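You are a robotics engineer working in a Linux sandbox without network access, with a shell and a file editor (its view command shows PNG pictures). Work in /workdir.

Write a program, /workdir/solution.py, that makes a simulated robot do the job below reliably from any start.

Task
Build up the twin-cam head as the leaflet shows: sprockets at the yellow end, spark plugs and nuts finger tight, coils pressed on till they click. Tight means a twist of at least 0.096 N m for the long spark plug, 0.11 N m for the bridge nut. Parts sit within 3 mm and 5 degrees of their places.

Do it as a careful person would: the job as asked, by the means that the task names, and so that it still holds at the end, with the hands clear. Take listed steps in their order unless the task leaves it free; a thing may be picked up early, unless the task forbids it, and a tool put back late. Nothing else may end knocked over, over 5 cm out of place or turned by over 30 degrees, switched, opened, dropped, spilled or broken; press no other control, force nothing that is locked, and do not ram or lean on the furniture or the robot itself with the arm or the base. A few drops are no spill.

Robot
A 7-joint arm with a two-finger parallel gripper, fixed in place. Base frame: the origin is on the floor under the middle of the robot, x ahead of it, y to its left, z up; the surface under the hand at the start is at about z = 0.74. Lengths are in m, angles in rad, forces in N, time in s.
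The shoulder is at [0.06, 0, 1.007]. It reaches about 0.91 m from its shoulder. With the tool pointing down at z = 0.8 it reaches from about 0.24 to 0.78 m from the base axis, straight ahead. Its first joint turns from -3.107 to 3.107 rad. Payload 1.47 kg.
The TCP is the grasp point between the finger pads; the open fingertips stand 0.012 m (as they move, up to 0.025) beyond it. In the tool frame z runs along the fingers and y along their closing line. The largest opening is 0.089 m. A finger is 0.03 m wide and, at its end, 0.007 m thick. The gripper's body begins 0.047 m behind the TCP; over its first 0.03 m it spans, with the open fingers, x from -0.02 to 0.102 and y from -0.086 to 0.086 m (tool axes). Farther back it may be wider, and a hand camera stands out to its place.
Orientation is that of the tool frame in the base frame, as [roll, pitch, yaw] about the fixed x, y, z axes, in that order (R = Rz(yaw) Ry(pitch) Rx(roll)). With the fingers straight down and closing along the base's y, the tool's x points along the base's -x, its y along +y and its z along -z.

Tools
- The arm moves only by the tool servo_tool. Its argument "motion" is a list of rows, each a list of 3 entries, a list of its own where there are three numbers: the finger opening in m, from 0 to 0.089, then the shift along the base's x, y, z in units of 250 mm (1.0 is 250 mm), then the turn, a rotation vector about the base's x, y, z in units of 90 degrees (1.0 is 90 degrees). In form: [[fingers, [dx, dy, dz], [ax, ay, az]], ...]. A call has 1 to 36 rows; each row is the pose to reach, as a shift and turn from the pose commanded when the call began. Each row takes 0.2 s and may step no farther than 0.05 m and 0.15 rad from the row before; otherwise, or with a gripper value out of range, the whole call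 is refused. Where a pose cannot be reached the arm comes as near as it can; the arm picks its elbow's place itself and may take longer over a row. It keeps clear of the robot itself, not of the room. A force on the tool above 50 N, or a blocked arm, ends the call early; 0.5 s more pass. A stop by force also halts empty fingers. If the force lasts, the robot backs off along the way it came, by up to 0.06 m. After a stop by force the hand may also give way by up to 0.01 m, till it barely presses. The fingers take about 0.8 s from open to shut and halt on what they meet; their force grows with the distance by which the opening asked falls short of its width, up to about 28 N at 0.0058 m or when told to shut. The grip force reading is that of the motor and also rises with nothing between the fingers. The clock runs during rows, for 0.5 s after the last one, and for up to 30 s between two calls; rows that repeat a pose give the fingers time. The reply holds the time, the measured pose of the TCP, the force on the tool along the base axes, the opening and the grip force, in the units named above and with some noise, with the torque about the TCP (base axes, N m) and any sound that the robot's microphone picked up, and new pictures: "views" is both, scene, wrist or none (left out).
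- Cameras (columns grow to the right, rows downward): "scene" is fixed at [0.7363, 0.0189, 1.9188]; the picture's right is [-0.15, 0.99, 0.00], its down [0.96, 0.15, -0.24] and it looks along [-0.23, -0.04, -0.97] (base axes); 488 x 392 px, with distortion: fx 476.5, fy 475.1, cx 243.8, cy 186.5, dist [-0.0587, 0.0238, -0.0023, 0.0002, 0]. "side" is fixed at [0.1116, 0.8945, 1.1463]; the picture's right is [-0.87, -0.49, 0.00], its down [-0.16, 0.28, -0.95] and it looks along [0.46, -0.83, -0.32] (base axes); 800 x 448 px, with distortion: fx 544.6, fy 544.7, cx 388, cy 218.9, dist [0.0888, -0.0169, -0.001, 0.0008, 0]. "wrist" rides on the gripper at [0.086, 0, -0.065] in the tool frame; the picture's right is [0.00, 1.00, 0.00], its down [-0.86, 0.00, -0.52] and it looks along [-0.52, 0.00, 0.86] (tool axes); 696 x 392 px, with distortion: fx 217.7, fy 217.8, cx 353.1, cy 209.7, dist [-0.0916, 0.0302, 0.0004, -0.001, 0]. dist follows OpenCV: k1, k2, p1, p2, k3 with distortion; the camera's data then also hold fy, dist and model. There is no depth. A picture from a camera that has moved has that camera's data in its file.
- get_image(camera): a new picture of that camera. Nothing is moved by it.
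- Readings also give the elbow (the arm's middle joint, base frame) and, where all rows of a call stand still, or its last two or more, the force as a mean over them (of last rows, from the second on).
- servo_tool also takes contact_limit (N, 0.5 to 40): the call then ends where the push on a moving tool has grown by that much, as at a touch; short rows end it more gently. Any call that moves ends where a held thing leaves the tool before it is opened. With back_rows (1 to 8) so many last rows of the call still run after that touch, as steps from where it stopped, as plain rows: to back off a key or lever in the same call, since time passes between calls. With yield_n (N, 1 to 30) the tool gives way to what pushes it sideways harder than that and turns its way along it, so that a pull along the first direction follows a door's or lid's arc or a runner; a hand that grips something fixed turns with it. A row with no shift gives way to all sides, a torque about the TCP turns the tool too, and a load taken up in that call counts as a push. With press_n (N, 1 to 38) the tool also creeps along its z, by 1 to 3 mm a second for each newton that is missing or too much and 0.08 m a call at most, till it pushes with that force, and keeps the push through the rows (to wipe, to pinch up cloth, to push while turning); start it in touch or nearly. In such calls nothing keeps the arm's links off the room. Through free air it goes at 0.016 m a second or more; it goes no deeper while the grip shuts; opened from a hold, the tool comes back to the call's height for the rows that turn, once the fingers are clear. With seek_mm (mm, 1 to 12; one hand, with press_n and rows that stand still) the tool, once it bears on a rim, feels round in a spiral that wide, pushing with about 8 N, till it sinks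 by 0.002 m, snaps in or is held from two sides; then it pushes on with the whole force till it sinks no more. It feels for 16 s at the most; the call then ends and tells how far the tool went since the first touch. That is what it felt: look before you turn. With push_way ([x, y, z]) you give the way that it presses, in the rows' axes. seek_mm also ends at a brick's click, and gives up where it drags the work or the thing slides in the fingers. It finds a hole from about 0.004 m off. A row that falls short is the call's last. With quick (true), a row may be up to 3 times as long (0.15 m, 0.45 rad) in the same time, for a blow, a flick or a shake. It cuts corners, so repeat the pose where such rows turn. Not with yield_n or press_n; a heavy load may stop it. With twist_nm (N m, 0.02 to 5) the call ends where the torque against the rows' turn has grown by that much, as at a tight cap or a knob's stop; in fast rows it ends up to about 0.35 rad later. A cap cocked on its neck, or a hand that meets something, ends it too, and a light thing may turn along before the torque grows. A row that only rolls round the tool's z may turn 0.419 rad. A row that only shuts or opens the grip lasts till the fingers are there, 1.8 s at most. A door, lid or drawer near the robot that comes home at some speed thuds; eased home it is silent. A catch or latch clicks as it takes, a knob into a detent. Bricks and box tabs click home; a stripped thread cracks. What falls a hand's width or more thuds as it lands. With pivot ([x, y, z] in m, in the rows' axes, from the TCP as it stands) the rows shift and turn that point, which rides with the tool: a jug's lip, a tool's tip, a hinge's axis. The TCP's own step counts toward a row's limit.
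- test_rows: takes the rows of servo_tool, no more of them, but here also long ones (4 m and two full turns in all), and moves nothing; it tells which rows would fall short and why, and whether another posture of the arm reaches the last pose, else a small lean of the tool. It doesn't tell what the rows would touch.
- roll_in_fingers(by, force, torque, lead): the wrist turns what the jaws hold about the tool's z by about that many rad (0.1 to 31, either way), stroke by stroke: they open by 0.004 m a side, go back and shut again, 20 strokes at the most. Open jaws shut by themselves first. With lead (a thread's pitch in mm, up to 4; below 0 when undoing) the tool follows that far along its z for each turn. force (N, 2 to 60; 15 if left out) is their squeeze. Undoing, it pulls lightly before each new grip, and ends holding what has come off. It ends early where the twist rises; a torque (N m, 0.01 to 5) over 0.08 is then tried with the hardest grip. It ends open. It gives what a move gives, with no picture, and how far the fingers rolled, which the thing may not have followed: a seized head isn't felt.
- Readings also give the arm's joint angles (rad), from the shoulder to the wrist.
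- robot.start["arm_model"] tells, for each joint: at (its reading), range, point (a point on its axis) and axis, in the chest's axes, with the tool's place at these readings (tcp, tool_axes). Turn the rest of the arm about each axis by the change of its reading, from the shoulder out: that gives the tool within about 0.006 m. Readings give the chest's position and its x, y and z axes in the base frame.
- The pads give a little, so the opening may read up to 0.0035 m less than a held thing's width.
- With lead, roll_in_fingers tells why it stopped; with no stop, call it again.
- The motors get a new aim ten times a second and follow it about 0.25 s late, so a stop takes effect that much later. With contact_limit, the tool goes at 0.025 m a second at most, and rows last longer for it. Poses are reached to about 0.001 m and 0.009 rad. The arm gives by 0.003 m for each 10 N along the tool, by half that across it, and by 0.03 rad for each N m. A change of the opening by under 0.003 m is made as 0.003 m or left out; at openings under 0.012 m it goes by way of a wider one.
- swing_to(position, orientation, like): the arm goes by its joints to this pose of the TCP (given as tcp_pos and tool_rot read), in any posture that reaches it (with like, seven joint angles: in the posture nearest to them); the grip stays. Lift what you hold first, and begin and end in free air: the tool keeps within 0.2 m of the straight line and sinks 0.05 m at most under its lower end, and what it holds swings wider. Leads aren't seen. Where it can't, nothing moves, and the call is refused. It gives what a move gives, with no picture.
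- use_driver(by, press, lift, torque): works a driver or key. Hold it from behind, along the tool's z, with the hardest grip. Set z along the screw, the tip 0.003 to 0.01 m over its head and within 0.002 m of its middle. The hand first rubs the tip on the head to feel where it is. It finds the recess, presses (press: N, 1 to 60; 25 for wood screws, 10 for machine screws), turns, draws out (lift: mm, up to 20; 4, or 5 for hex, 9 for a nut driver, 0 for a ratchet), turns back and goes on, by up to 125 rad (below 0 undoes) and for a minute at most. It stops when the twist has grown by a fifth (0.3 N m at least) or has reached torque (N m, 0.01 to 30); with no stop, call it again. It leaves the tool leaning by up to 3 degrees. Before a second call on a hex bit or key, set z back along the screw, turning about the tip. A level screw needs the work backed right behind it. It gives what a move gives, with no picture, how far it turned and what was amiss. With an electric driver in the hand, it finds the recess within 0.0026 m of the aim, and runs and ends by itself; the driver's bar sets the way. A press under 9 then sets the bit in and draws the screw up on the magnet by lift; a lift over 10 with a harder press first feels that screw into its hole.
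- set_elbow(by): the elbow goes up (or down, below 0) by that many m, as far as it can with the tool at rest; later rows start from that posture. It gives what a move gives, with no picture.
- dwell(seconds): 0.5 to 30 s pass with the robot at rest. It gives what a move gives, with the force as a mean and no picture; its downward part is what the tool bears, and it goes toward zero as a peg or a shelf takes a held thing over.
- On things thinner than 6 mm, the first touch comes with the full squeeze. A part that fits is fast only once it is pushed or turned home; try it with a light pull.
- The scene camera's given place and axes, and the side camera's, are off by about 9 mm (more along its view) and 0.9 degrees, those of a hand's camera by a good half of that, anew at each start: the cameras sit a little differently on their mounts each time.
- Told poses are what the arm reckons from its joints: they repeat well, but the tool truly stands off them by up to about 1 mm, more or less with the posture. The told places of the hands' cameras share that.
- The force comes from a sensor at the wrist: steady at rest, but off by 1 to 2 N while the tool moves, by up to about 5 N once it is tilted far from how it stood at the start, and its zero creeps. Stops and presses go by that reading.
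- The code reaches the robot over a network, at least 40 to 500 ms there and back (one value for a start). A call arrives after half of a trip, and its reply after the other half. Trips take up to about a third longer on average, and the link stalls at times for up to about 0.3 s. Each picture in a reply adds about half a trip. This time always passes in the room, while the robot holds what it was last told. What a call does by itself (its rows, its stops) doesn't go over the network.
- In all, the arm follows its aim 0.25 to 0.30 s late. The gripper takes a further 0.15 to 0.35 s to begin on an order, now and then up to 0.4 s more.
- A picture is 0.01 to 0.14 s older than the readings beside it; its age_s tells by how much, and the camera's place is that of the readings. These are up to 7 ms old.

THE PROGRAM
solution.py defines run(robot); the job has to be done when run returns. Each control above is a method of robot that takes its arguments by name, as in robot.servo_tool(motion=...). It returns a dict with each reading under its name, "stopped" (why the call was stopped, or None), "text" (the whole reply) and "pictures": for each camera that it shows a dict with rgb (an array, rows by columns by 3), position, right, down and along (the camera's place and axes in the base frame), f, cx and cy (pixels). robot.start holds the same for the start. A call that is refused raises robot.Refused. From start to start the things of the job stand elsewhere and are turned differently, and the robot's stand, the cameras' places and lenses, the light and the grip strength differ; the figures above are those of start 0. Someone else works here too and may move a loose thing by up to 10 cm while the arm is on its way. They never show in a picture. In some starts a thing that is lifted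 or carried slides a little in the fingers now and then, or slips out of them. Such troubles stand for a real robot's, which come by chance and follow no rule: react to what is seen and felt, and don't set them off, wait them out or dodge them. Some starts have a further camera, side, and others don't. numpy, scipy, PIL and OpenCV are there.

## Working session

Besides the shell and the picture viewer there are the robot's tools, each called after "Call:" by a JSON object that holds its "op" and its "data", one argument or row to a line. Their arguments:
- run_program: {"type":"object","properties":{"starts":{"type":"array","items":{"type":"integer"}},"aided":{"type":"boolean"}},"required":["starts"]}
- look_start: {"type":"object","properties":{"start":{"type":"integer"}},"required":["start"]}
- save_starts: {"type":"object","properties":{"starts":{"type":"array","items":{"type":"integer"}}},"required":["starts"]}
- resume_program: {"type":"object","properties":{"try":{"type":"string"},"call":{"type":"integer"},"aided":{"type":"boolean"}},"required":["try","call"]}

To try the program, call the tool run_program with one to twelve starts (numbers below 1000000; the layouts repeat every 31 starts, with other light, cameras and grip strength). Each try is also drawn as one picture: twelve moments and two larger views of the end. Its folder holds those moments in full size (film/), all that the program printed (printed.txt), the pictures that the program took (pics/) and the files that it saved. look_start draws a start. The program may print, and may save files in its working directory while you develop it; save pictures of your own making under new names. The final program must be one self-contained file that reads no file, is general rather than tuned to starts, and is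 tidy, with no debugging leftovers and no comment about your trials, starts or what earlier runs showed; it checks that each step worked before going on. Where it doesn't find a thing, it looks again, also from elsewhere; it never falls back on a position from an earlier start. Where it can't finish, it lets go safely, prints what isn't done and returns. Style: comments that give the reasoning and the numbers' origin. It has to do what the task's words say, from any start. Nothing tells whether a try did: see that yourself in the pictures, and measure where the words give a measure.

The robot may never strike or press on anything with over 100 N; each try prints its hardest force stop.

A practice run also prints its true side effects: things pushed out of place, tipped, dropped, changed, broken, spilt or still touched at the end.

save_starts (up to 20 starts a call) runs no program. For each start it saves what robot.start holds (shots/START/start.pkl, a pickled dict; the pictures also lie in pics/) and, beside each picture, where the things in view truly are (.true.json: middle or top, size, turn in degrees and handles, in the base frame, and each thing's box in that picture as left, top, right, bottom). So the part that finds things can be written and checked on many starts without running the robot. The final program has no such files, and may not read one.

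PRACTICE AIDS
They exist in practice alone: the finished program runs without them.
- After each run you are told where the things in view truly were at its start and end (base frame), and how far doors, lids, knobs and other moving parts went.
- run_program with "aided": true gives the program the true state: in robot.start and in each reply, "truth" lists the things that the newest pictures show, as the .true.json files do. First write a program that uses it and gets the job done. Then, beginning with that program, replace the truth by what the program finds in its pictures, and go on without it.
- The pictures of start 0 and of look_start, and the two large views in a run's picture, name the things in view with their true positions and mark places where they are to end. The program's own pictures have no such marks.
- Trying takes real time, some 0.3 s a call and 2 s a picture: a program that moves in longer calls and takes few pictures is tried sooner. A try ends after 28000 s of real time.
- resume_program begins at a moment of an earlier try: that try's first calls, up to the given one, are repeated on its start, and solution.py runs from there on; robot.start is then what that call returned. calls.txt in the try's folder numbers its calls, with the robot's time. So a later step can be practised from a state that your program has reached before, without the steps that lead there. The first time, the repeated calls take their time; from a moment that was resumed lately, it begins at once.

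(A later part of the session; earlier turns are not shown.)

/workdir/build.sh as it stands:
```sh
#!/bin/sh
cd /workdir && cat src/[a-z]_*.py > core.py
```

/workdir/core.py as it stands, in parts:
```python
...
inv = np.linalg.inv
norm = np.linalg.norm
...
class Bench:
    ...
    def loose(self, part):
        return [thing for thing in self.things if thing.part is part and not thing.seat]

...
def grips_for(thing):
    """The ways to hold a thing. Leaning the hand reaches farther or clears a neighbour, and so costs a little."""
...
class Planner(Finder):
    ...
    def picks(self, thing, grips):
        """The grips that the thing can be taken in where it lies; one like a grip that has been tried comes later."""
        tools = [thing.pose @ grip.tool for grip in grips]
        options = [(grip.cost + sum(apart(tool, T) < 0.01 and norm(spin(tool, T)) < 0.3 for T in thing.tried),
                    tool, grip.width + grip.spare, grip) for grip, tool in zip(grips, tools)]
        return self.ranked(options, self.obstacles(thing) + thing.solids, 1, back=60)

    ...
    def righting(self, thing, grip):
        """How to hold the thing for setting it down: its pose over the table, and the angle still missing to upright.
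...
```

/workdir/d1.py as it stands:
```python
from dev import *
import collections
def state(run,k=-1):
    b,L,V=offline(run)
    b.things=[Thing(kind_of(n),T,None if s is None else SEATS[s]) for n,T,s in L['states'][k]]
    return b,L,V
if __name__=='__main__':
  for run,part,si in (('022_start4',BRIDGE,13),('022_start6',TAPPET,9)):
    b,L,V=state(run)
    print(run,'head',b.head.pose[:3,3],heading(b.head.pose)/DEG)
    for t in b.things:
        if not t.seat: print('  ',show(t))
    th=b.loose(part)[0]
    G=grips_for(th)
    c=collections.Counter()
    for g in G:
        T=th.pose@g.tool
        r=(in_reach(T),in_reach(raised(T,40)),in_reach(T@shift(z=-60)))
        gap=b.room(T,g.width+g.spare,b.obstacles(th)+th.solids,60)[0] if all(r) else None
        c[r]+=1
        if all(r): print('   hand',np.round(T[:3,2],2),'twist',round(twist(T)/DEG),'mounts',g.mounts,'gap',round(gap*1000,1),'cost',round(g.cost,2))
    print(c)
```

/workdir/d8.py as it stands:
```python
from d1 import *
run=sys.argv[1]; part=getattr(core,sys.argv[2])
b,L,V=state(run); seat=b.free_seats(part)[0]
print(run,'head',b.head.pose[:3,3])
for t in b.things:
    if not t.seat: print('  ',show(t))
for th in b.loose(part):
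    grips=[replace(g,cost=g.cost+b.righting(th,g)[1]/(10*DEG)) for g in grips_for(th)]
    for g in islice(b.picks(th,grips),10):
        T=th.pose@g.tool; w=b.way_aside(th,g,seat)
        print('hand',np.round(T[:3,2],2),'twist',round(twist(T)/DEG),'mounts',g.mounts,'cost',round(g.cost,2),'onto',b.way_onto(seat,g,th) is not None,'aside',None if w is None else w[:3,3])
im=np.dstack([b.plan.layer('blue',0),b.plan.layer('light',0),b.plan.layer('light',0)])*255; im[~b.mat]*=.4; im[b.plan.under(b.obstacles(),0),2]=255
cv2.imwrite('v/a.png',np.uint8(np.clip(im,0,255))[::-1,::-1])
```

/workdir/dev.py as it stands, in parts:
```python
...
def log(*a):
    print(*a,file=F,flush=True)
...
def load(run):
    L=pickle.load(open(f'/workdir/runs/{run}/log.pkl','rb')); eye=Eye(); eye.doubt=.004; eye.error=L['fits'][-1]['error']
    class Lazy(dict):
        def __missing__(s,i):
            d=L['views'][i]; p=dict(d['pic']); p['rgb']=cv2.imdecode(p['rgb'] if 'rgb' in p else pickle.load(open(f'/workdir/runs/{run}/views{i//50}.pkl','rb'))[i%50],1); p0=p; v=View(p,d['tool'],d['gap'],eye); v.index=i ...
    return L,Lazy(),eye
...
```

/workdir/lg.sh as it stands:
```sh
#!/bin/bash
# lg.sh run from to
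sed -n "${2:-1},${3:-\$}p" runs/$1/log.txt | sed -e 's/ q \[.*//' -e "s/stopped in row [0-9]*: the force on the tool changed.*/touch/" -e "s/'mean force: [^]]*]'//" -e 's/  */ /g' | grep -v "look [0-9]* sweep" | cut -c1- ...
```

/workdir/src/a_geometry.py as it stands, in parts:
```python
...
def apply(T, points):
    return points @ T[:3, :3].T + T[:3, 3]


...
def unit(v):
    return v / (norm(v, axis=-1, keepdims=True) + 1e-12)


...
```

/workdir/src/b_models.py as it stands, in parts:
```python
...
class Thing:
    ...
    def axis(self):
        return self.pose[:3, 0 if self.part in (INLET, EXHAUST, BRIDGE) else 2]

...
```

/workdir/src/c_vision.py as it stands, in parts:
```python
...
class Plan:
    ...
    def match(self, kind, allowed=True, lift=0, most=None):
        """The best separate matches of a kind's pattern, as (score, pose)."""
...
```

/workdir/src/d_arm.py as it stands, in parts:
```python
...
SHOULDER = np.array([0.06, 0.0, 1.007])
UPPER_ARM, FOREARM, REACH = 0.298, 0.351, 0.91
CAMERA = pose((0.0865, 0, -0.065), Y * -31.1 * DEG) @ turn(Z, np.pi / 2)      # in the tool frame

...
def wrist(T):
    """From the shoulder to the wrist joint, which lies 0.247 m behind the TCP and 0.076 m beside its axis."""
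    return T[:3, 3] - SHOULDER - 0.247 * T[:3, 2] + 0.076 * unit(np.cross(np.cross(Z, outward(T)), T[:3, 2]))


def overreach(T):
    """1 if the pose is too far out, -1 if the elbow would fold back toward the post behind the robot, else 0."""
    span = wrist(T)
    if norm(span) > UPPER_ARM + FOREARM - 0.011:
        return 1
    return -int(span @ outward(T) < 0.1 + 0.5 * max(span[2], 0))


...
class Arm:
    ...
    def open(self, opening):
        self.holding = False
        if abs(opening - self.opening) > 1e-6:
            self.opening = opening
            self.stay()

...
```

```bash
cd /workdir && python3 - <<'E'
p='/workdir/src/d_arm.py'; s=open(p).read()
old='''    span = wrist(T)
    if norm(span) > UPPER_ARM + FOREARM - 0.011:
        return 1
'''
new='''    x, y, z = apply(inv(T), SHOULDER)       # at full stretch the wrist joint lies on the shoulder's side of the hand
    if np.hypot(z + WRIST_BEHIND, np.hypot(x, y) - WRIST_BESIDE) > UPPER_ARM + FOREARM - 0.011:
        return 1
    span = wrist(T)
'''
assert old in s; s=s.replace(old,new)
s=s.replace('''    """From the shoulder to the wrist joint, which lies 0.247 m behind the TCP and 0.076 m beside its axis."""
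    return T[:3, 3] - SHOULDER - 0.247 * T[:3, 2] + 0.076 * unit(''','''    """From the shoulder to the wrist joint."""
    return T[:3, 3] - SHOULDER - WRIST_BEHIND * T[:3, 2] + WRIST_BESIDE * unit(''')
s=s.replace("UPPER_ARM, FOREARM, REACH = 0.298, 0.351, 0.91\n","UPPER_ARM, FOREARM, REACH = 0.298, 0.351, 0.91      # lengths are from the robot's arm model\nWRIST_BEHIND, WRIST_BESIDE = 0.247, 0.076           # from the TCP and the tool's axis\n")
open(p,'w').write(s)
E
./build.sh; python3 d8.py 024_start17 EXHAUST | grep hand; n=$(grep -n "shut to 25" runs/024_start16/log.txt | cut -d: -f1); ./lg.sh 024_start16 $((n-8)) $((n+14)) | grep -v " look " | cut -c1-170; grep -B12 -A8 "CHANGED \[2.7" runs/024_start16/log.txt | grep -v " look " | sed 's/  */ /g' | cut -c1-150
```

```text
hand [ 0.46 -0.58 -0.67] twist 42 mounts False cost 4.23 onto False aside None
 fit 561 locate coil [163, 164, 165] [ 0.3529 -0.3322 0.7542] d [ 0.1 0.4 -0.9] [-1. 1.7 0.6] share 0.89
>> take COIL [ 0.3529 -0.3322 0.7542] z[-0.86 -0.5 0.06] x[ 0.5 -0.85 0.17] hand[ 0.59 0.34 -0.73] twist -75 mounts True 1939
 fit 562 take coil [166] [ 0.3524 -0.3325 0.753 ] d [-0.4 -0.3 -1.1] [ 1.6 -2.7 -0.2] share 0.93
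 fit 563 take coil [163, 164, 165, 166] [ 0.3527 -0.3323 0.754 ] d [-0.1 -0.1 -0.1] [ 0.2 -0.4 -0. ] share 0.9
 shut [ 0.3501 -0.3341 0.7724] gap 0.0255 F [-0.2, 0.6, -0.5] T [0.0, -0.09, -0.07] []
!! TROUBLE take the fingers shut to 25 mm on the coil 1958
>> free_hand 1958
 fit 564 locate coil [167, 168, 169] [ 0.3528 -0.3327 0.7541] d [ 0.1 -0.4 0. ] [-0.3 0.5 -0.1] share 0.89
>> take COIL [ 0.3528 -0.3327 0.7541] z[-0.86 -0.5 0.06] x[ 0.5 -0.85 0.17] hand[ 0.59 0.34 -0.73] twist -75 mounts True 1984
 fit 565 take coil [170] [ 0.3522 -0.3331 0.7547] d [-0.6 -0.4 0.6] [ 0.9 -1.6 0.2] share 0.93
 fit 566 take coil [167, 168, 169, 170] [ 0.3528 -0.3327 0.7541] d [-0.1 -0.1 -0. ] [ 0.2 -0.4 0. ] share 0.9
 shut [ 0.35 -0.3344 0.7732] gap 0.022 F [-0.2, 0.4, 0.4] T [0.06, -0.16, -0.08] []
 grip [171] kept 0.83 best 0.83 gap 0.022 
 grip [172] kept 0.9 best 0.91 gap 0.022 
 fit 310 confirm tappet [86, 87] [ 0.4749 -0.0091 0.8172] d [ 0.2 -0.5 -2.4] [ 0. 0. -0.] share 0.93
 real 135 rss 372
>> fill 9 tappet 810
 fit 311 locate tappet [88] [0.632 0.5413 0.7536] d [ 0.4 -0.2 0.1] [0. 0. 0.] share 0.97
>> take TAPPET [0.632 0.5413 0.7536] z[0. 0. 1.] x[1. 0. 0.] hand[ 0.26 0.26 -0.93] twist -1 mounts False 819
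 fit 312 take tappet [89] [0.6326 0.5412 0.7536] d [ 0.7 -0.1 -0.1] [0. 0. 0.] share 0.97
 fit 313 take tappet [88, 89] [0.6323 0.5413 0.7535] d [ 0.3 -0. -0.1] [0. 0. 0.] share 0.94
 shut [0.6251 0.5353 0.7782] gap 0.028 F [-0.1, 0.3, -0.2] T [-0.03, -0.02, -0.04] ['mean force: [-0.13, 0.33, -0.24]']
 grip [90] kept 0.49 best 0.77 gap 0.028 CHANGED [2.7 3.1 9.6] [ 13.1 -13.1 0. ]
>> put_down [0.47 0.41 0.754] z[0. 0. 1.] 836
>> examine F_TAPPET [0.4701 0.4101 0.7536] z[0. 0. 1.] x[1. 0. 0.] 851
 fit 323 examine tappet [92, 93, 94, 95] [0.4758 0.4146 0.7524] d [ 0.2 -0. -1.2] [-0.4 -0.3 -1.6] share 0.7
```

```bash
cd /workdir && cat > d12.py <<'E'
from dev import *
import re
for run in sys.argv[1:]:
    L,V,eye=load(run)
    for l in open(f'runs/{run}/log.txt'):
        m=re.match(r'\s+grip \[(\d+)\] kept (\S+) best (\S+).*CHANGED',l)
        if not m: continue
        i=int(m[1]); fs=[f for f in L['fits'] if f['who']=='check_grip' and f['views']==[i]]
        T0=fs[0]['T0']; T1=max(fs[1:],key=lambda f:f['share'])['T']
        t=min(L['views'][i]['truth'],key=lambda x:norm(np.array(x['centre'])-T0[:3,3]))
        print(run,i,fs[0]['kind'],m[2],m[3],'lean',round(np.degrees(np.arccos(-L['views'][i]['tool'][2,2]))),'true',np.round((t['centre']-T0[:3,3])*1000),t['tilt'],'found',np.round((T1-T0)[:3,3]*1000),round(np.degrees(np.arccos(T1[2,2]))))
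E
python3 d12.py 024_start{11,13,14,15,16,18,19} 023_start{3,4,6,10,12}; cat > d13.py <<'E'
from d1 import *
b,L,V=state('024_start17'); th=b.loose(EXHAUST)[0]
g=next(b.picks(th,grips_for(th))); print(b.righting(th,g))
E
python3 d13.py; python3 d8.py 024_start17 EXHAUST >/dev/null
```

```text
024_start11 61 F_TAPPET 0.63 0.85 lean 0 true [ 0. -1. -1.] 0 found [-0. -2. -3.] 1
024_start11 88 F_EXHAUST 0.18 0.61 lean 19 true [ 4. -9. -4.] 10 found [-1.  1. -7.] 9
024_start13 72 F_TAPPET 0.66 0.88 lean 30 true [ 1.  0. -1.] 0 found [-1. -1. -2.] 6
024_start14 61 F_TAPPET 0.67 0.88 lean 0 true [-0. -0. -0.] 0 found [-0. -2. -2.] 1
024_start16 90 F_TAPPET 0.49 0.77 lean 22 true [ 0.  1. -1.] 0 found [-5. -5. -8.] 19
024_start16 132 F_BRIDGE 0.31 0.71 lean 18 true [1. 1. 0.] 5 found [ 2.  1. -2.] 1
024_start19 73 F_TAPPET 0.64 0.91 lean 22 true [ 0.  0. -1.] 0 found [-5. -1. -5.] 15
023_start3 80 F_TAPPET 0.47 0.97 lean 52 true [ 0.  1. -0.] 0 found [ 0.  1. -4.] 3
023_start3 157 F_COIL 0.52 0.73 lean 52 true [ 6. -3.  1.] 1 found [2. 3. 1.] 8
023_start3 169 F_COIL 0.62 1.0 lean 3 true [ 7.  2. -1.] 87 found [-2.  3. -5.] 90
023_start4 79 F_TAPPET 0.6 0.83 lean 30 true [ 0. -0.  1.] 1 found [-2. -2. -5.] 10
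023_start6 72 F_TAPPET 0.54 0.9 lean 58 true [ 1. -1. -1.] 1 found [ 3. -1. -7.] 3
023_start10 66 F_TAPPET 0.57 0.78 lean 22 true [ 0. -1. -0.] 0 found [-7. -0. -5.] 21
(array([[ 0.9945, -0.0002, -0.1045,  0.    ],
       [ 0.    ,  1.    , -0.0021,  0.    ],
       [ 0.1045,  0.0021,  0.9945,  0.0236],
       [ 0.    ,  0.    ,  0.    ,  1.    ]]), np.float64(0.002143731446712172))
```

View /workdir/v/a.png

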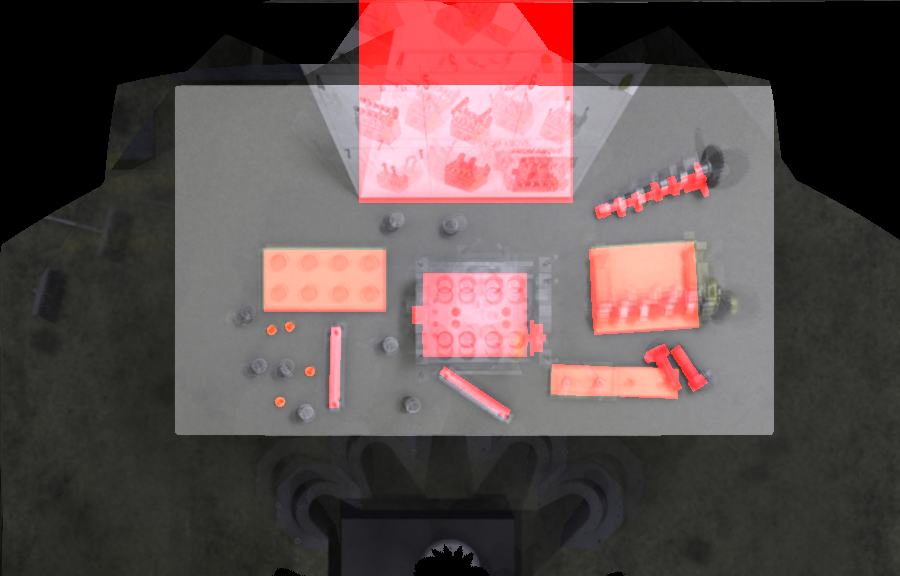

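```bash
cd /workdir; ls; wc -l src/*.py core.py; cat build.sh; cat wrapper.py
```

```text
__pycache__
ba0.py
ba1.py
build.sh
core.py
d1.py
d10.py
d11.py
d12.py
d13.py
d2.py
d3.py
d4.py
d5.py
d6.py
d7.py
d8.py
d9.py
data.py
dev.py
ef.py
exp1.py
fin.py
kin0.py
lg.sh
lib0.py
lib1.py
m5.py
mock.py
ov.py
pics
runs
scene.py
shots
solution.py
src
src_016
src_017
src_018
start0
t1.py
t2.py
t2b.py
t2c.py
t3.py
t4.py
t5.py
t6.py
t7.py
t8.py
t9.py
tr.py
v
v004.npy
viz.py
wire.py
wrapper.py
x004.npy
   176 src/a_geometry.py
   322 src/b_models.py
   297 src/c_vision.py
   216 src/d_arm.py
   253 src/e_bench.py
   204 src/e_finder.py
   180 src/f_grips.py
   318 src/g_job.py
  1966 core.py
  3932 total
#!/bin/sh
cd /workdir && cat src/[a-z]_*.py > core.py
import sys; sys.path.insert(0,'/workdir')
import dev
def run(robot): dev.main(robot)
```

```bash
cd /workdir; cat src/f_grips.py
```

```text
# ---------------------------------------------------------------- grips

@dataclass
class Grip:
    tool: np.ndarray        # in the thing's frame
    width: float            # mm between the pads
    spare: float            # mm by which the fingers stand wider on their way down
    cost: float
    mounts: bool            # fit to mount the thing with; the others only serve to turn it or lay it handier


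def grips_for(thing):
    """The ways to hold a thing. Leaning the hand reaches farther or clears a neighbour, and so costs a little."""
    level = inv(thing.pose) @ thing.level
    right_way_up = level[2, 2] > 0.9

    def family(point, width, yaws, pitches=(0,), rolls=(0,), depth=0, off=0, spare=10, cost=0.0, mounts=False, frame=level):
        """The fingertips' middle comes to the point, then goes on by depth, and by off toward the camera's side."""
        return [Grip(frame @ shift(*point) @ turn(Z, yaw * DEG) @ DOWN @ turn(X, roll * DEG) @ shift(z=depth)
                     @ turn(Y, pitch * DEG) @ shift(x=off, z=-TIP), width, spare,
                     cost + abs(pitch - pitches[0]) / 30 + abs(roll) / 20, mounts)
                for yaw, pitch, roll in product(yaws, pitches, rolls)]

    part, ends, leans = thing.part, (0, 180), (0, 15, -15, 30, -30)
    if part in (TAPPET, NUT):               # one that has rolled against a wall can still be pinched by the fingers' edge
        point, width, off = ((0, 0, -3), 27, 9) if part is TAPPET else ((0, 0, -1.5), 15, 12)
        pinches = [grip for sign, pitches in ((1, (0, 15, 30, 45, 56)), (-1, (0, -12, -22, -32))) for grip in
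                   family(point, width, ROUND, pitches, off=off * sign, spare=14, cost=4)]
    if part is TAPPET and thing.stands:     # 12 mm of it stay above the deck
        return (family((0, 0, 3.5), 28, ROUND, mounts=right_way_up) + family((0, 0, 1), 28, ROUND, leans + (22,))
                + family((0, 0, -1), 28, ROUND, (38, 45, 52, 58), off=6, cost=1.3)
                + family((0, 0, 6), 28, ROUND, spare=6, cost=3) + pinches)
    if part is TAPPET:                      # across its round, or else by its ends, only to get it into the open
        return (family((0, 0, 0), 28, ends, leans + (45,), leans, depth=4) + family((0, 0, 0), 26, (90, -90), leans)
                + pinches)
    if part is NUT and thing.stands:        # to turn it over, near the fingers' corner that ends lowest
        return family((0, 0, -1), 14, ROUND, mounts=right_way_up) + pinches + [
            grip for pitch in leans + (45,) for grip in
            family((0, 0, abs(pitch) / 15 - 4), 14 if right_way_up else 16, ROUND, (pitch,), off=np.copysign(10, pitch), cost=0.5 + abs(pitch) / 30)]
    if part is NUT:
        return [grip for off, pitches in ((10, (0, 15, 30)), (-10, (0, -15)), (0, (0,))) for yaws, width in ((ends, 16), ((90, -90), 12))
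                for grip in family((0, 0, -4), width, yaws, pitches, (0, 10, -10), off=off)] + pinches
    if part is PLUG and thing.stands:       # by the ceramic
        return (family((0, 0, 1), 11, ROUND, spare=12, mounts=True)
                + family((0, 0, 6), 11, ROUND, leans[1:], spare=12, cost=2, mounts=True))
    if part is BRIDGE and thing.stands:     # on its end, from the side that is to come up
        return family((0, 0, 4), 18, ends, (45, -45, 52, -52), frame=pose())
    if part is BRIDGE:
        middle, width = (1.5 * level[2, 1], 25) if abs(level[2, 2]) < 0.5 else (0, 18)
        return ([grip for x in (0, -20, 20) for grip in
                 family((x, middle, -1), width, ends, (0, 15, -15, 30), cost=abs(x) / 30, mounts=right_way_up)]
                + [grip for x in [0] + both(25, 45, 68) for grip in
                   family((x, middle, 4), width, ends, leans + (45, -45, 38, -38), cost=abs(x) / 30)]
                # Leaning across it tips it by as much, and it falls back when it is let go.
                + [grip for x in (0, -25, 25) for grip in
                   family((x, middle, 1), width + 2, ends, leans, both(10, 18), spare=12, cost=1.5 + abs(x) / 30)])
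    if part in CAMSHAFTS:
        # By the shaft between the middle lobes, where the fingers just fit as long as they stand square to it.
        # Else they take it across the lobes, near its centre of mass, which lies toward the sprocket.
        return (family((0, 0, 0), 18.4, ends, rolls=range(-30, 31, 10), depth=8, spare=34, mounts=True)
                + [grip for x, (spare, depth) in product((22, 40, 58), ((20, 8), (8, 4))) for grip in
                   family((x, 3.5, 0), 37, ends, leans + (38, -38, 45, -45, 52, -52), [0] + both(11, 21), depth, spare=spare,
                          frame=pose(), cost=2.7 - spare / 10 + abs(x - (40 if part is INLET else 22)) / 12)])
    if thing.stands:                        # a coil: by the flats of its head
        return family((0, 0, 29), 32, ends, leans, spare=12, mounts=True)
    # A lying coil or plug is taken with the hand leaning over its top end, so that it leans as much once the thing stands.
    # Any place along it will do to shift it, the nearer to its centre of mass the better.
    width, places, depth = (21.5, (-20, -14, -27), -1) if part is COIL else (11, (6, 10), -6)
    others = {5: 22, 17: 22, -10: 21.5, -25: 21.5, -40: 21.5} if part is COIL else {12: 11, 24: 11, -12: 18, 34: 11, -38: 15}
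    return ([grip for x in places for grip in family((x, 0, 0), width, (180,), (46, 38, 54), leans, depth=depth, spare=12,
                                                     cost=abs(x - places[0]) / 20, mounts=True)]
            + [grip for (rank, x), spare in product(enumerate(others), (12, 6)) for grip in
               family((x, 0, 0), others[x], ends, leans + (45,), leans, depth=4, spare=spare, cost=rank / 2 + (12 - spare) / 2)])


class Planner(Finder):
    """Chooses grips and places for which there is reach and room."""

    def room(self, tool, gap, solids, back=0):
        """The hand's least distance from the solids, at the pose and back along its axis, and how crowded it is."""
        points = np.vstack([apply(tool, np.vstack(hand_points(round(gap)))), arm_points(tool)])
        if points[:, 2].min() < self.table + 0.001:
            return -1, 0
        points = np.vstack([points - tool[:3, 2] * mm * MM for mm in np.linspace(0, back, 1 + back // 20)])
        gaps = distance(points[points[:, 2] < self.table + 0.3], solids, 0.012)
        return gaps.min(), np.sqrt(np.sum((1 - gaps / 0.012) ** 4)) / 4

    def ranked(self, options, solids, least, back=0):
        """Of (cost, tool pose, gap in mm, anything), the last items of those in reach that leave room: the handiest first."""
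        queue = [(cost + 0.15 * abs(twist(tool)), i, False) for i, (cost, tool, _, _) in enumerate(options)
                 if in_reach(tool) and in_reach(raised(tool, 40)) and in_reach(tool @ shift(z=-60))]
        heapq.heapify(queue)
        while queue:
            cost, i, is_checked = heapq.heappop(queue)
            if is_checked:
                yield options[i][3]
                continue
            gap, crowding = self.room(*options[i][1:3], solids, back)
            if gap >= least * MM:
                heapq.heappush(queue, (cost + crowding, i, True))

    def picks(self, thing, grips):
        """The grips that the thing can be taken in where it lies; one like a grip that has been tried comes later."""
        tools = [thing.pose @ grip.tool for grip in grips]
        options = [(grip.cost + sum(apart(tool, T) < 0.01 and norm(spin(tool, T)) < 0.3 for T in thing.tried),
                    tool, grip.width + grip.spare, grip) for grip, tool in zip(grips, tools)]
        return self.ranked(options, self.obstacles(thing) + thing.solids, 1, back=60)

    def way_onto(self, seat, grip, thing=None):
        """The best of the seat's equal poses for a thing held in this grip."""
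        poses = [seat.pose @ turn(Z, angle * DEG) for angle in seat.turns]
        options = [(norm(spin(T, seat.pose)) * (1 if seat.part is COIL else 0), self.head.pose @ T @ grip.tool,
                    grip.width + seat.release, self.head.pose @ T) for T in poses]
        options = [option for option in options if in_reach(raised(option[1], seat.entry + 12))]
        return next(self.ranked(options, self.obstacles(thing), -2.5, back=40), None)

    def mounting_grip(self, thing, seat):
        grips = [grip for grip in grips_for(thing) if grip.mounts]
        return next((grip for grip in self.picks(thing, grips) if self.way_onto(seat, grip, thing) is not None), None)

    def righting(self, thing, grip):
        """How to hold the thing for setting it down: its pose over the table, and the angle still missing to upright.

        It is turned about the closing line (a camshaft about its length) as far as the hand can lean before it meets
        the table. What is left within about 35 degrees of a rest falls the remaining way by itself. A bridge that
        lies wrong is stood on its end first, where it can be taken across its other faces."""
        part, T = thing.part, inv(thing.level) @ thing.pose
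        hinge = X if part in CAMSHAFTS else T[:3, :3] @ grip.tool[:3, 1]
        slope = turn(Y, -6 * DEG * (part in CAMSHAFTS))      # it rests on the sprocket and the far journal
        angles = np.arange(-100, 101) * DEG if part not in (PLUG, COIL) else np.zeros(1)
        ups = Rotation.from_rotvec(np.outer(angles, hinge)).as_matrix() @ T[:3, :3]
        missing = np.arccos(np.clip(ups[:, 2, 2], -1, 1)) * (len(angles) > 1)
        if part is BRIDGE and T[2, 2] < 0.5 and not thing.stands:       # on its end it topples from 6 degrees on
            missing = np.where(np.abs(ups[:, 2, 0]) > np.cos(0.6 * DEG), 0, 1 + np.abs(angles))
        ups = slope[2, :3] @ ups
        hand = apply(grip.tool, np.vstack(hand_points(round(grip.width + grip.spare))))
        lowest = (ups @ part.hull.T).min(1)
        falls = np.maximum(lowest - (ups @ hand.T).min(1) + 0.0015, 0)
        feasible = (falls < 0.003) & (ups @ grip.tool[:3, 2] < -0.48)
        if not feasible.any():
            return None, np.pi
        best = np.argmin(np.where(feasible, missing, 9))
        return raised(slope @ turn(hinge, angles[best]) @ T, (falls[best] - lowest[best]) / MM), missing[best]

    def way_aside(self, thing, grip, seat):
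        """Where to put a thing down: on open mat, near by, clear of all else, and so that it can be taken again."""
        held, missing = self.righting(thing, grip)
        if held is None:
            return None
        solids = self.obstacles(thing)
        taken = (widened(np.uint8(~self.mat), 0.02) > 0) | self.plan.under(solids, 0)
        free = cv2.distanceTransform(np.uint8(~taken), cv2.DIST_L2, 3) * Plan.CELL
        facing = heading(held @ grip.tool @ DOWN)
        goals = []
        for radius, angle, yaw in product(range(340, 701, 30), range(-66, 67, 3), range(-135, 136, 45)):
            goal = pose(SHOULDER * (1, 1, 0) + self.table * Z, Z * angle * DEG) @ shift(x=radius) @ turn(Z, yaw * DEG - facing) @ held
            margin = free[self.plan.cells(apply(goal, thing.part.hull[::3]))].min()
            crowding = max((0.07 if missing > 0.1 or held[2, 3] > 0.04 else 0.04) - margin, 0)     # what may topple needs more room
            if margin > 0.018:
                goals.append((apart(goal, thing.pose) + 2 * abs(radius - 520) * MM + 8 * crowding + abs(yaw) / 3000, goal))
        goals.sort(key=lambda goal: goal[0])
        handy = (goal for _, goal in goals
                 if any(self.ranked([(0, goal @ grip.tool, grip.width + grip.spare, True)], solids, 8, back=60)))
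        for goal in islice(handy, 60):
            there = Thing(thing.kind, goal)
            if missing > 0.1 or (any(self.picks(there, grips_for(there))) if there.stands and there.part is BRIDGE
                                 else self.mounting_grip(there, seat)):
                return goal
        return None

    def moving_grip(self, thing, seat):
        """A grip to turn the thing upright with or to lay it handier, and the place for that."""
        grips = [replace(grip, cost=grip.cost + self.righting(thing, grip)[1] / (10 * DEG)) for grip in grips_for(thing)]
        for grip in islice(self.picks(thing, grips), 6):
            goal = self.way_aside(thing, grip, seat)
            if goal is not None:
                return grip, goal
        raise Trouble(f"there is no way to take the {thing.kind.name}")
```

```bash
cd /workdir; cat src/g_job.py
```

```text
# ---------------------------------------------------------------- the job

class Builder(Planner):
    def __init__(self, arm):
        super().__init__(arm)
        self.held = self.grip = None        # the thing keeps the pose that it was taken from
        self.lost = None                    # as it was last seen

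    def choose(self, seat):
        """The thing to go for: one that lies on the head, else the nearest that can go straight to the seat."""
        if not self.loose(seat.part) and not self.search(seat.part):
            raise Missing(f"no {seat.part.name} is to be seen")
        things = sorted(self.loose(seat.part), key=lambda thing: apart(thing.pose, self.head.pose @ seat.pose))
        for suits in (self.is_over_head, lambda thing: self.mounting_grip(thing, seat),
                      lambda thing: any(self.picks(thing, grips_for(thing))), lambda thing: True):
            for thing in filter(suits, things):
                return thing
        return None

    def take(self, thing, grip, views):
        arm, opening = self.arm, (grip.width + grip.spare) * MM
        self.travel(thing.pose @ grip.tool @ shift(z=-60))
        arm.open(opening)
        view = arm.look()
        thing.tried.append(thing.pose @ grip.tool)
        if self.matched(thing, thing, [view], 3)[0] > 0.3:
            thing.pose = self.matched(thing, thing, views + [view], 2)[1].pose
        elif len(thing.tried) == 1 and not thing.kind.stances:
            raise Trouble(f"the {thing.kind.name} has been moved")
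        tool = thing.pose @ grip.tool
        arm.move(tool @ shift(z=-45), speed=0.1)
        if arm.feel(tool):
            raise Trouble(f"the fingers touched something beside the {thing.kind.name}")
        arm.settle(tool)
        arm.shut()
        gap = arm.gap / MM
        if abs(gap - grip.width) > 3:
            arm.open(opening)
            raise Gone(thing) if gap < 4 else Trouble(f"the fingers shut to {gap:.0f} mm on the {thing.kind.name}")
        self.things.remove(thing)
        self.hold(thing, grip)
        # What has slid while it was drawn out may still stick in its rack, and would drag that along.
        self.check_grip(arm.move(*climb(tool, tool[2, 3] + 0.014 + self.depth_in_holder(tool)), speed=0.15, look=True))
        if thing.part is PLUG and arm.gap / MM < gap - 1:
            raise Trouble("the spark plug has slid down to its terminal")

    def depth_in_holder(self, tool):
        """In a rack or cradle the held thing lies below their tops."""
        return np.clip(self.sunk(apply(tool, self.carried), self.relief()), 0, 0.045)

    def hold(self, thing, grip):
        self.held, self.grip = thing, grip
        self.carried = apply(inv(grip.tool), thing.part.hull)

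    def let_go(self, by, T):
        thing = self.held
        thing.kind, thing.pose = FALLEN[thing.part], T
        self.things.append(thing)
        self.held = self.carried = None
        self.arm.open(min(self.arm.gap + by * MM, OPEN))
        return thing

    def put_down(self, goal):
        tool = goal @ self.grip.tool
        self.carry(raised(tool, 12 + self.depth_in_holder(tool) / MM))
        self.arm.feel(raised(tool, -4), force=4)
        self.let_go(self.grip.spare, goal)
        self.arm.back_off()

    def check_grip(self, view):
        """Things may slide between the pads: downward, round the closing line, and a camshaft round its length.

        One picture tells that to about 2 mm and 3 degrees, and a nut's tilt not at all; the rest is left to the touch."""
        tool, kind = self.arm.tool, FALLEN[self.held.part]
        pads, T = tool @ shift(z=TIP - 8), tool @ inv(self.grip.tool)
        tilts, rolls = kind.part is not NUT, kind.part in CAMSHAFTS and self.grip.mounts
        guesses = [raised(T, -mm) for mm in range(-5, 31 if kind.part in (PLUG, COIL) else 11, 5)]
        guesses += [pads @ turn(Y, angle * DEG) @ inv(pads) @ T for angle in both(6, 12) * tilts]
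        guesses += [T @ turn(X, angle * DEG) for angle in both(25) * rolls]
        _, unmoved = fit(kind, T, [view], loose=(0.7, 0.5, 0.7, 0, 1, 0), axes=pads, start=2)
        found, share = max((fit(kind, guess, [view], loose=(3, 0.5, 3, 8 * rolls, 5 * tilts, 0), axes=pads, start=5)
                            for guess in guesses), key=lambda result: result[1])
        is_clearly_better = share > max(unmoved + (0.04 if rolls else 0.2), 0.55)
        if is_clearly_better and (apart(found, T) > 0.002 or norm(spin(found, T)) > 3 * DEG):
            self.hold(self.held, replace(self.grip, tool=inv(found) @ tool))

    def insert(self, seat):
        """Lowers the held thing onto its seat by touch; where it stops on a rim, the hand feels round for the way in."""
        arm, T = self.arm, self.way_onto(seat, self.grip)
        if T is None:
            raise Trouble("there is no room for the hand at the seat")
        self.check_grip(self.carry(raised(T @ self.grip.tool, seat.entry + 10)))
        goal = T @ self.grip.tool
        arm.move(raised(goal, seat.entry + 6), speed=0.08)
        arm.feel(raised(goal, seat.entry + 3), raised(goal, -6))
        if arm.tool[2, 3] - goal[2, 3] > 0.002:
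            arm.stay(2, press_n=8, seek_mm=4, push_way=[0, 0, -1])
            arm.feel(raised(arm.tool, -6 - (arm.tool[2, 3] - goal[2, 3]) / MM))
        height = (arm.tool[2, 3] - goal[2, 3]) / MM
        if not -5 < height < max(2.5, seat.entry / 2):
            arm.move(raised(arm.tool, seat.entry + 12 - height), speed=0.08)
            raise Trouble(f"the {seat.part.name} stops {height:.0f} mm from its seat")
        felt = arm.tool @ inv(self.grip.tool)
        self.let_go(seat.release, pose((*felt[:2, 3], T[2, 3]), Z * heading(T))).seat = seat

    def bring(self, seat):
        """Puts a thing on the seat or, if it lies badly for that, turns it or lays it handier."""
        thing = self.choose(seat)
        if thing is None:           # the search found it in a seat
            return
        views = self.locate(thing)
        if thing.seat:
            return
        grip = self.mounting_grip(thing, seat)
        if grip:
            self.take(thing, grip, views)
            self.insert(seat)
        else:
            grip, goal = self.moving_grip(thing, seat)
            self.take(thing, grip, views)
            self.put_down(goal)

    def free_sector(self, thing, centre, gap, offsets):
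        """The longest stroke round the centre that meets nothing: the hand's offset from it, and the twists at both ends.

        Beside a sprocket the fingers' corners pass only if the nut sits off their middle."""
        twists, solids, strokes = np.arange(-152, 153, 4) * DEG, self.obstacles(thing), []
        for offset in offsets:
            clear = [self.room(centre @ turn(Z, a - twist(centre)) @ shift(x=offset), gap, solids)[0] > -0.0005 for a in twists]
            strokes += [(offset, *ends) for ends in twists[np.flatnonzero(np.diff(np.r_[0, clear, 0])).reshape(-1, 2) - (0, 1)]]
        if not strokes:
            raise Trouble("there is no room to turn the fingers")
        return max(strokes, key=lambda s: s[2] - s[1] - abs(s[1] + s[2]) / 200 - abs(s[0]) / 10)

    def screw(self, thing):
        """Runs a plug or nut down its thread in long strokes; the last 2 rad are rolled slowly, till the twist is reached."""
        arm, grip = self.arm, grips_for(Thing(thing.part, pose()))[0]
        torque, turns = THREADS[thing.part]
        length, gap = 2 * np.pi * turns, grip.width + 6
        top = pose((*thing.pose[:2, 3], (self.head.pose @ thing.seat.pose @ grip.tool)[2, 3])) @ DOWN

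        def at(angle, rolled, offset=0):
            return raised(top, -min(rolled, length) * PITCH / (2 * np.pi)) @ turn(Z, angle - twist(top)) @ shift(x=offset)

        sectors = [self.free_sector(thing, at(0, length), gap, offsets) for offsets in ((0,), (0, 4, -4))]
        start = at(np.mean(sectors[0][1:]), thing.rolled)
        if apart(arm.tool, start) > 0.005 or arm.tool[2, 2] > -0.995:
            arm.back_off()
            self.travel(raised(start, 50))
            arm.open((gap + 2) * MM)
            if arm.feel(start):
                raise Trouble(f"the fingers touched something beside the {thing.kind.name}")
        origin = arm.tool
        while thing.rolled < 1.7 * length:
            is_quick = thing.rolled < length - 2.7
            offset, low, high = sectors[int(is_quick)]
            now = twist(origin)
            first = low + (now - low) % (np.pi / 3)     # the pads meet a nut's flats again
            if high - first < 0.7:
                first = low
            stroke = np.clip(high - first, 0.12, length - 2 - thing.rolled if is_quick else 9)
            back = [at(a, thing.rolled, offset) for a in np.linspace(now, first, int(abs(now - first) / 0.4) + 2)[1:]]
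            poses, openings = [origin] + back + back[-1:], [gap * MM] * (len(back) + 2)
            if is_quick:
                ahead = [at(first + a, thing.rolled + a, offset) for a in np.linspace(0, stroke, int(stroke / 0.4) + 2)]
                stopped = arm.send(poses + ahead + ahead[-1:], origin, openings + [0] * (len(ahead) + 1), quick=True)
                # The thread now holds the hand, so what it misses its pose by is not sag, and must not be made up for.
                origin, thing.rolled = ahead[-1], thing.rolled + stroke
                # The arm gives by 0.15 mm for each N across it, so the push along the closing line tells how far it is off.
                top[:3, 3] += origin[:3, 1] * (origin[:3, 1] @ arm.reply["wrist_force"]) * 0.15 * MM / 2
            else:
                arm.send(poses, origin, openings, quick=True)
                stopped = arm.call("roll_in_fingers", by=float(stroke if stroke < 2.7 else 12), lead=PITCH, torque=torque)
                origin, arm.opening = arm.tool, arm.gap
                thing.rolled += float(arm.reply.get("fingers rolled", 0))
                if stopped and "torque" in stopped:
                    thing.pose = raised(self.head.pose @ thing.seat.pose, -turns * PITCH)
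                    return
            if arm.gap < 0.007:
                raise Gone(thing)
            if stopped and is_quick:
                raise Trouble(stopped)
        raise Trouble("the thread does not come tight")

    def line_up(self, coil):
        """Turns the coil on its plug, by the flats of its head, till the connector points the right way.

        Pictures tell its yaw only to 4 degrees, but it comes out of the pads true to 1, so it is turned at least once."""
        arm, goal = self.arm, self.head.pose @ coil.seat.pose
        for _ in range(4):
            views = [self.look_at(apply(goal, 0.03 * Z), goal[:3, :3] @ way, 0.17) for way in ((0.6, 0.5, 1), (0.6, -0.5, 1))]
            share, found = self.matched(Thing(STANDING_COIL, coil.pose), coil, views, 4)
            if share < 0.3:
                return self.confirm(coil)
            self.adopt(coil, found, views)
            off = wrapped(heading(coil.pose) - heading(goal))
            if coil.is_squared and abs(off) < 6 * DEG:
                return
            # Pads that meet its corners would not turn it, so they have to meet its flats.
            tools = [goal @ turn(Z, off) @ grip.tool for grip in grips_for(coil) if grip.cost == 0]
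            strokes = [(tool, tool @ turn(Z, np.clip(twist(tool) + off, -2.6, 2.6) - twist(tool))) for tool in tools]
            tool, end = min(strokes, key=lambda stroke: max(abs(twist(T)) for T in stroke))
            self.travel(raised(tool, 45))
            arm.open(0.046)
            if arm.feel(tool):
                raise Trouble("the fingers touched the coil's top")
            arm.open(0.0)
            arm.move(*arc(arm.tool, end))
            arm.settle(end)
            coil.pose, coil.is_squared = arm.tool @ inv(tool) @ goal @ turn(Z, off), True
            arm.open(0.046)
            arm.back_off()
        raise Trouble("the coil does not line up")

    def press_on(self, coil):
        """Presses the coil home with the shut fingertips, no harder than it takes: pads on its sides would slide."""
        arm = self.arm
        top = pose(apply(self.head.pose @ coil.seat.pose, (47 + TIP) * MM * Z), Z * bearing(coil.pose)) @ DOWN
        self.travel(raised(top, 30))
        arm.open(0.0)
        arm.feel(raised(top, -6))
        arm.heard = ""
        for force in (15, 23, 31, 38):
            arm.stay(6, press_n=force)
            coil.has_clicked = "snap" in arm.heard or "click" in arm.heard
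            if coil.has_clicked:
                return arm.back_off()
        raise Trouble("the coil does not click")

    def confirm(self, thing):
        """Looks whether a thing that was let go on its seat sits there, the right way up."""
        seat = thing.seat
        views = [self.look_over()] + self.look_round(thing, (90,))
        share, found = self.matched(thing, thing, views, 4, (2, 2, 3, 0, 0, 1))
        if thing.part is TAPPET:
            found.pose = turned_to_shim(found.pose, views)
        if thing.part in CAMSHAFTS:
            found.pose = turned_to_sprocket(found.pose, views)
        if share < 0.4 or not self.sits(found, seat):
            thing.seat = None
            self.examine(thing, views)
            if thing.seat is not seat:
                raise Trouble(f"the {thing.kind.name} does not sit")
        return views[0]

    def finish(self, thing):
        if thing.part in THREADS:
            self.screw(thing)
        self.arm.back_off()
        if thing.part is COIL:
            self.line_up(thing)
            if not thing.has_clicked:
                self.press_on(thing)
                self.line_up(thing)
        self.overview = self.look_over() if thing.part in (PLUG, NUT, COIL) else self.confirm(thing)

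    def free_hand(self):
        """After trouble: a thing that is still held goes back to where it came from, and the hand draws clear."""
        arm = self.arm
        if self.held and arm.holding:
            return self.put_down(self.held.pose)
        if self.held:
            self.lost = Thing(FALLEN[self.held.part], arm.tool @ inv(self.grip.tool))
            self.held = self.carried = None
        if arm.opening == 0:
            arm.open(min(arm.gap + 0.008, OPEN))
        if not self.is_clear([arm.tool], 0.015):
            arm.back_off()

    def fill(self, seat):
        """Tells whether the seat came to be filled. What goes missing is looked for at once, as it may lie in the way."""
        went_well = True
        for _ in range(14):
            try:
                if not went_well:
                    self.free_hand()
                went_well = True
                if self.lost:
                    lost, self.lost = self.lost, None
                    self.search(lost.part, lost)
                if not self.on(seat):
                    self.bring(seat)
                if self.on(seat):
                    self.finish(self.on(seat))
                    return True
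            except Trouble as trouble:
                print(f"{seat.part.name}: {trouble}")
                went_well = False
                if isinstance(trouble, Gone):
                    self.things.remove(trouble.thing)
                    self.lost = trouble.thing
        return False

    def withdraw(self):
        """Lets go of whatever is held, no higher than on what is beneath it, and takes the hand up."""
        with suppress(Trouble):
            self.free_hand()
        with suppress(Trouble):
            if self.held and self.arm.holding:
                self.arm.feel(raised(self.arm.tool, (self.table - self.arm.tool[2, 3]) / MM), force=4)
                self.let_go(10, self.arm.tool @ inv(self.grip.tool))
        with suppress(Trouble):
            self.arm.rise(self.table + 0.3)


def run(robot):
    builder, undone = Builder(Arm(robot)), list(SEATS)
    try:
        builder.survey()
        builder.overview = builder.look_over()
        while undone and builder.fill(undone[0]):
            undone.pop(0)
    except Exception as reason:         # whatever went wrong, the hand has to end safe
        print(reason)
    builder.withdraw()
    print("Not done: " + ", ".join(seat.part.name for seat in undone) if undone else "The head is built up.")
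```

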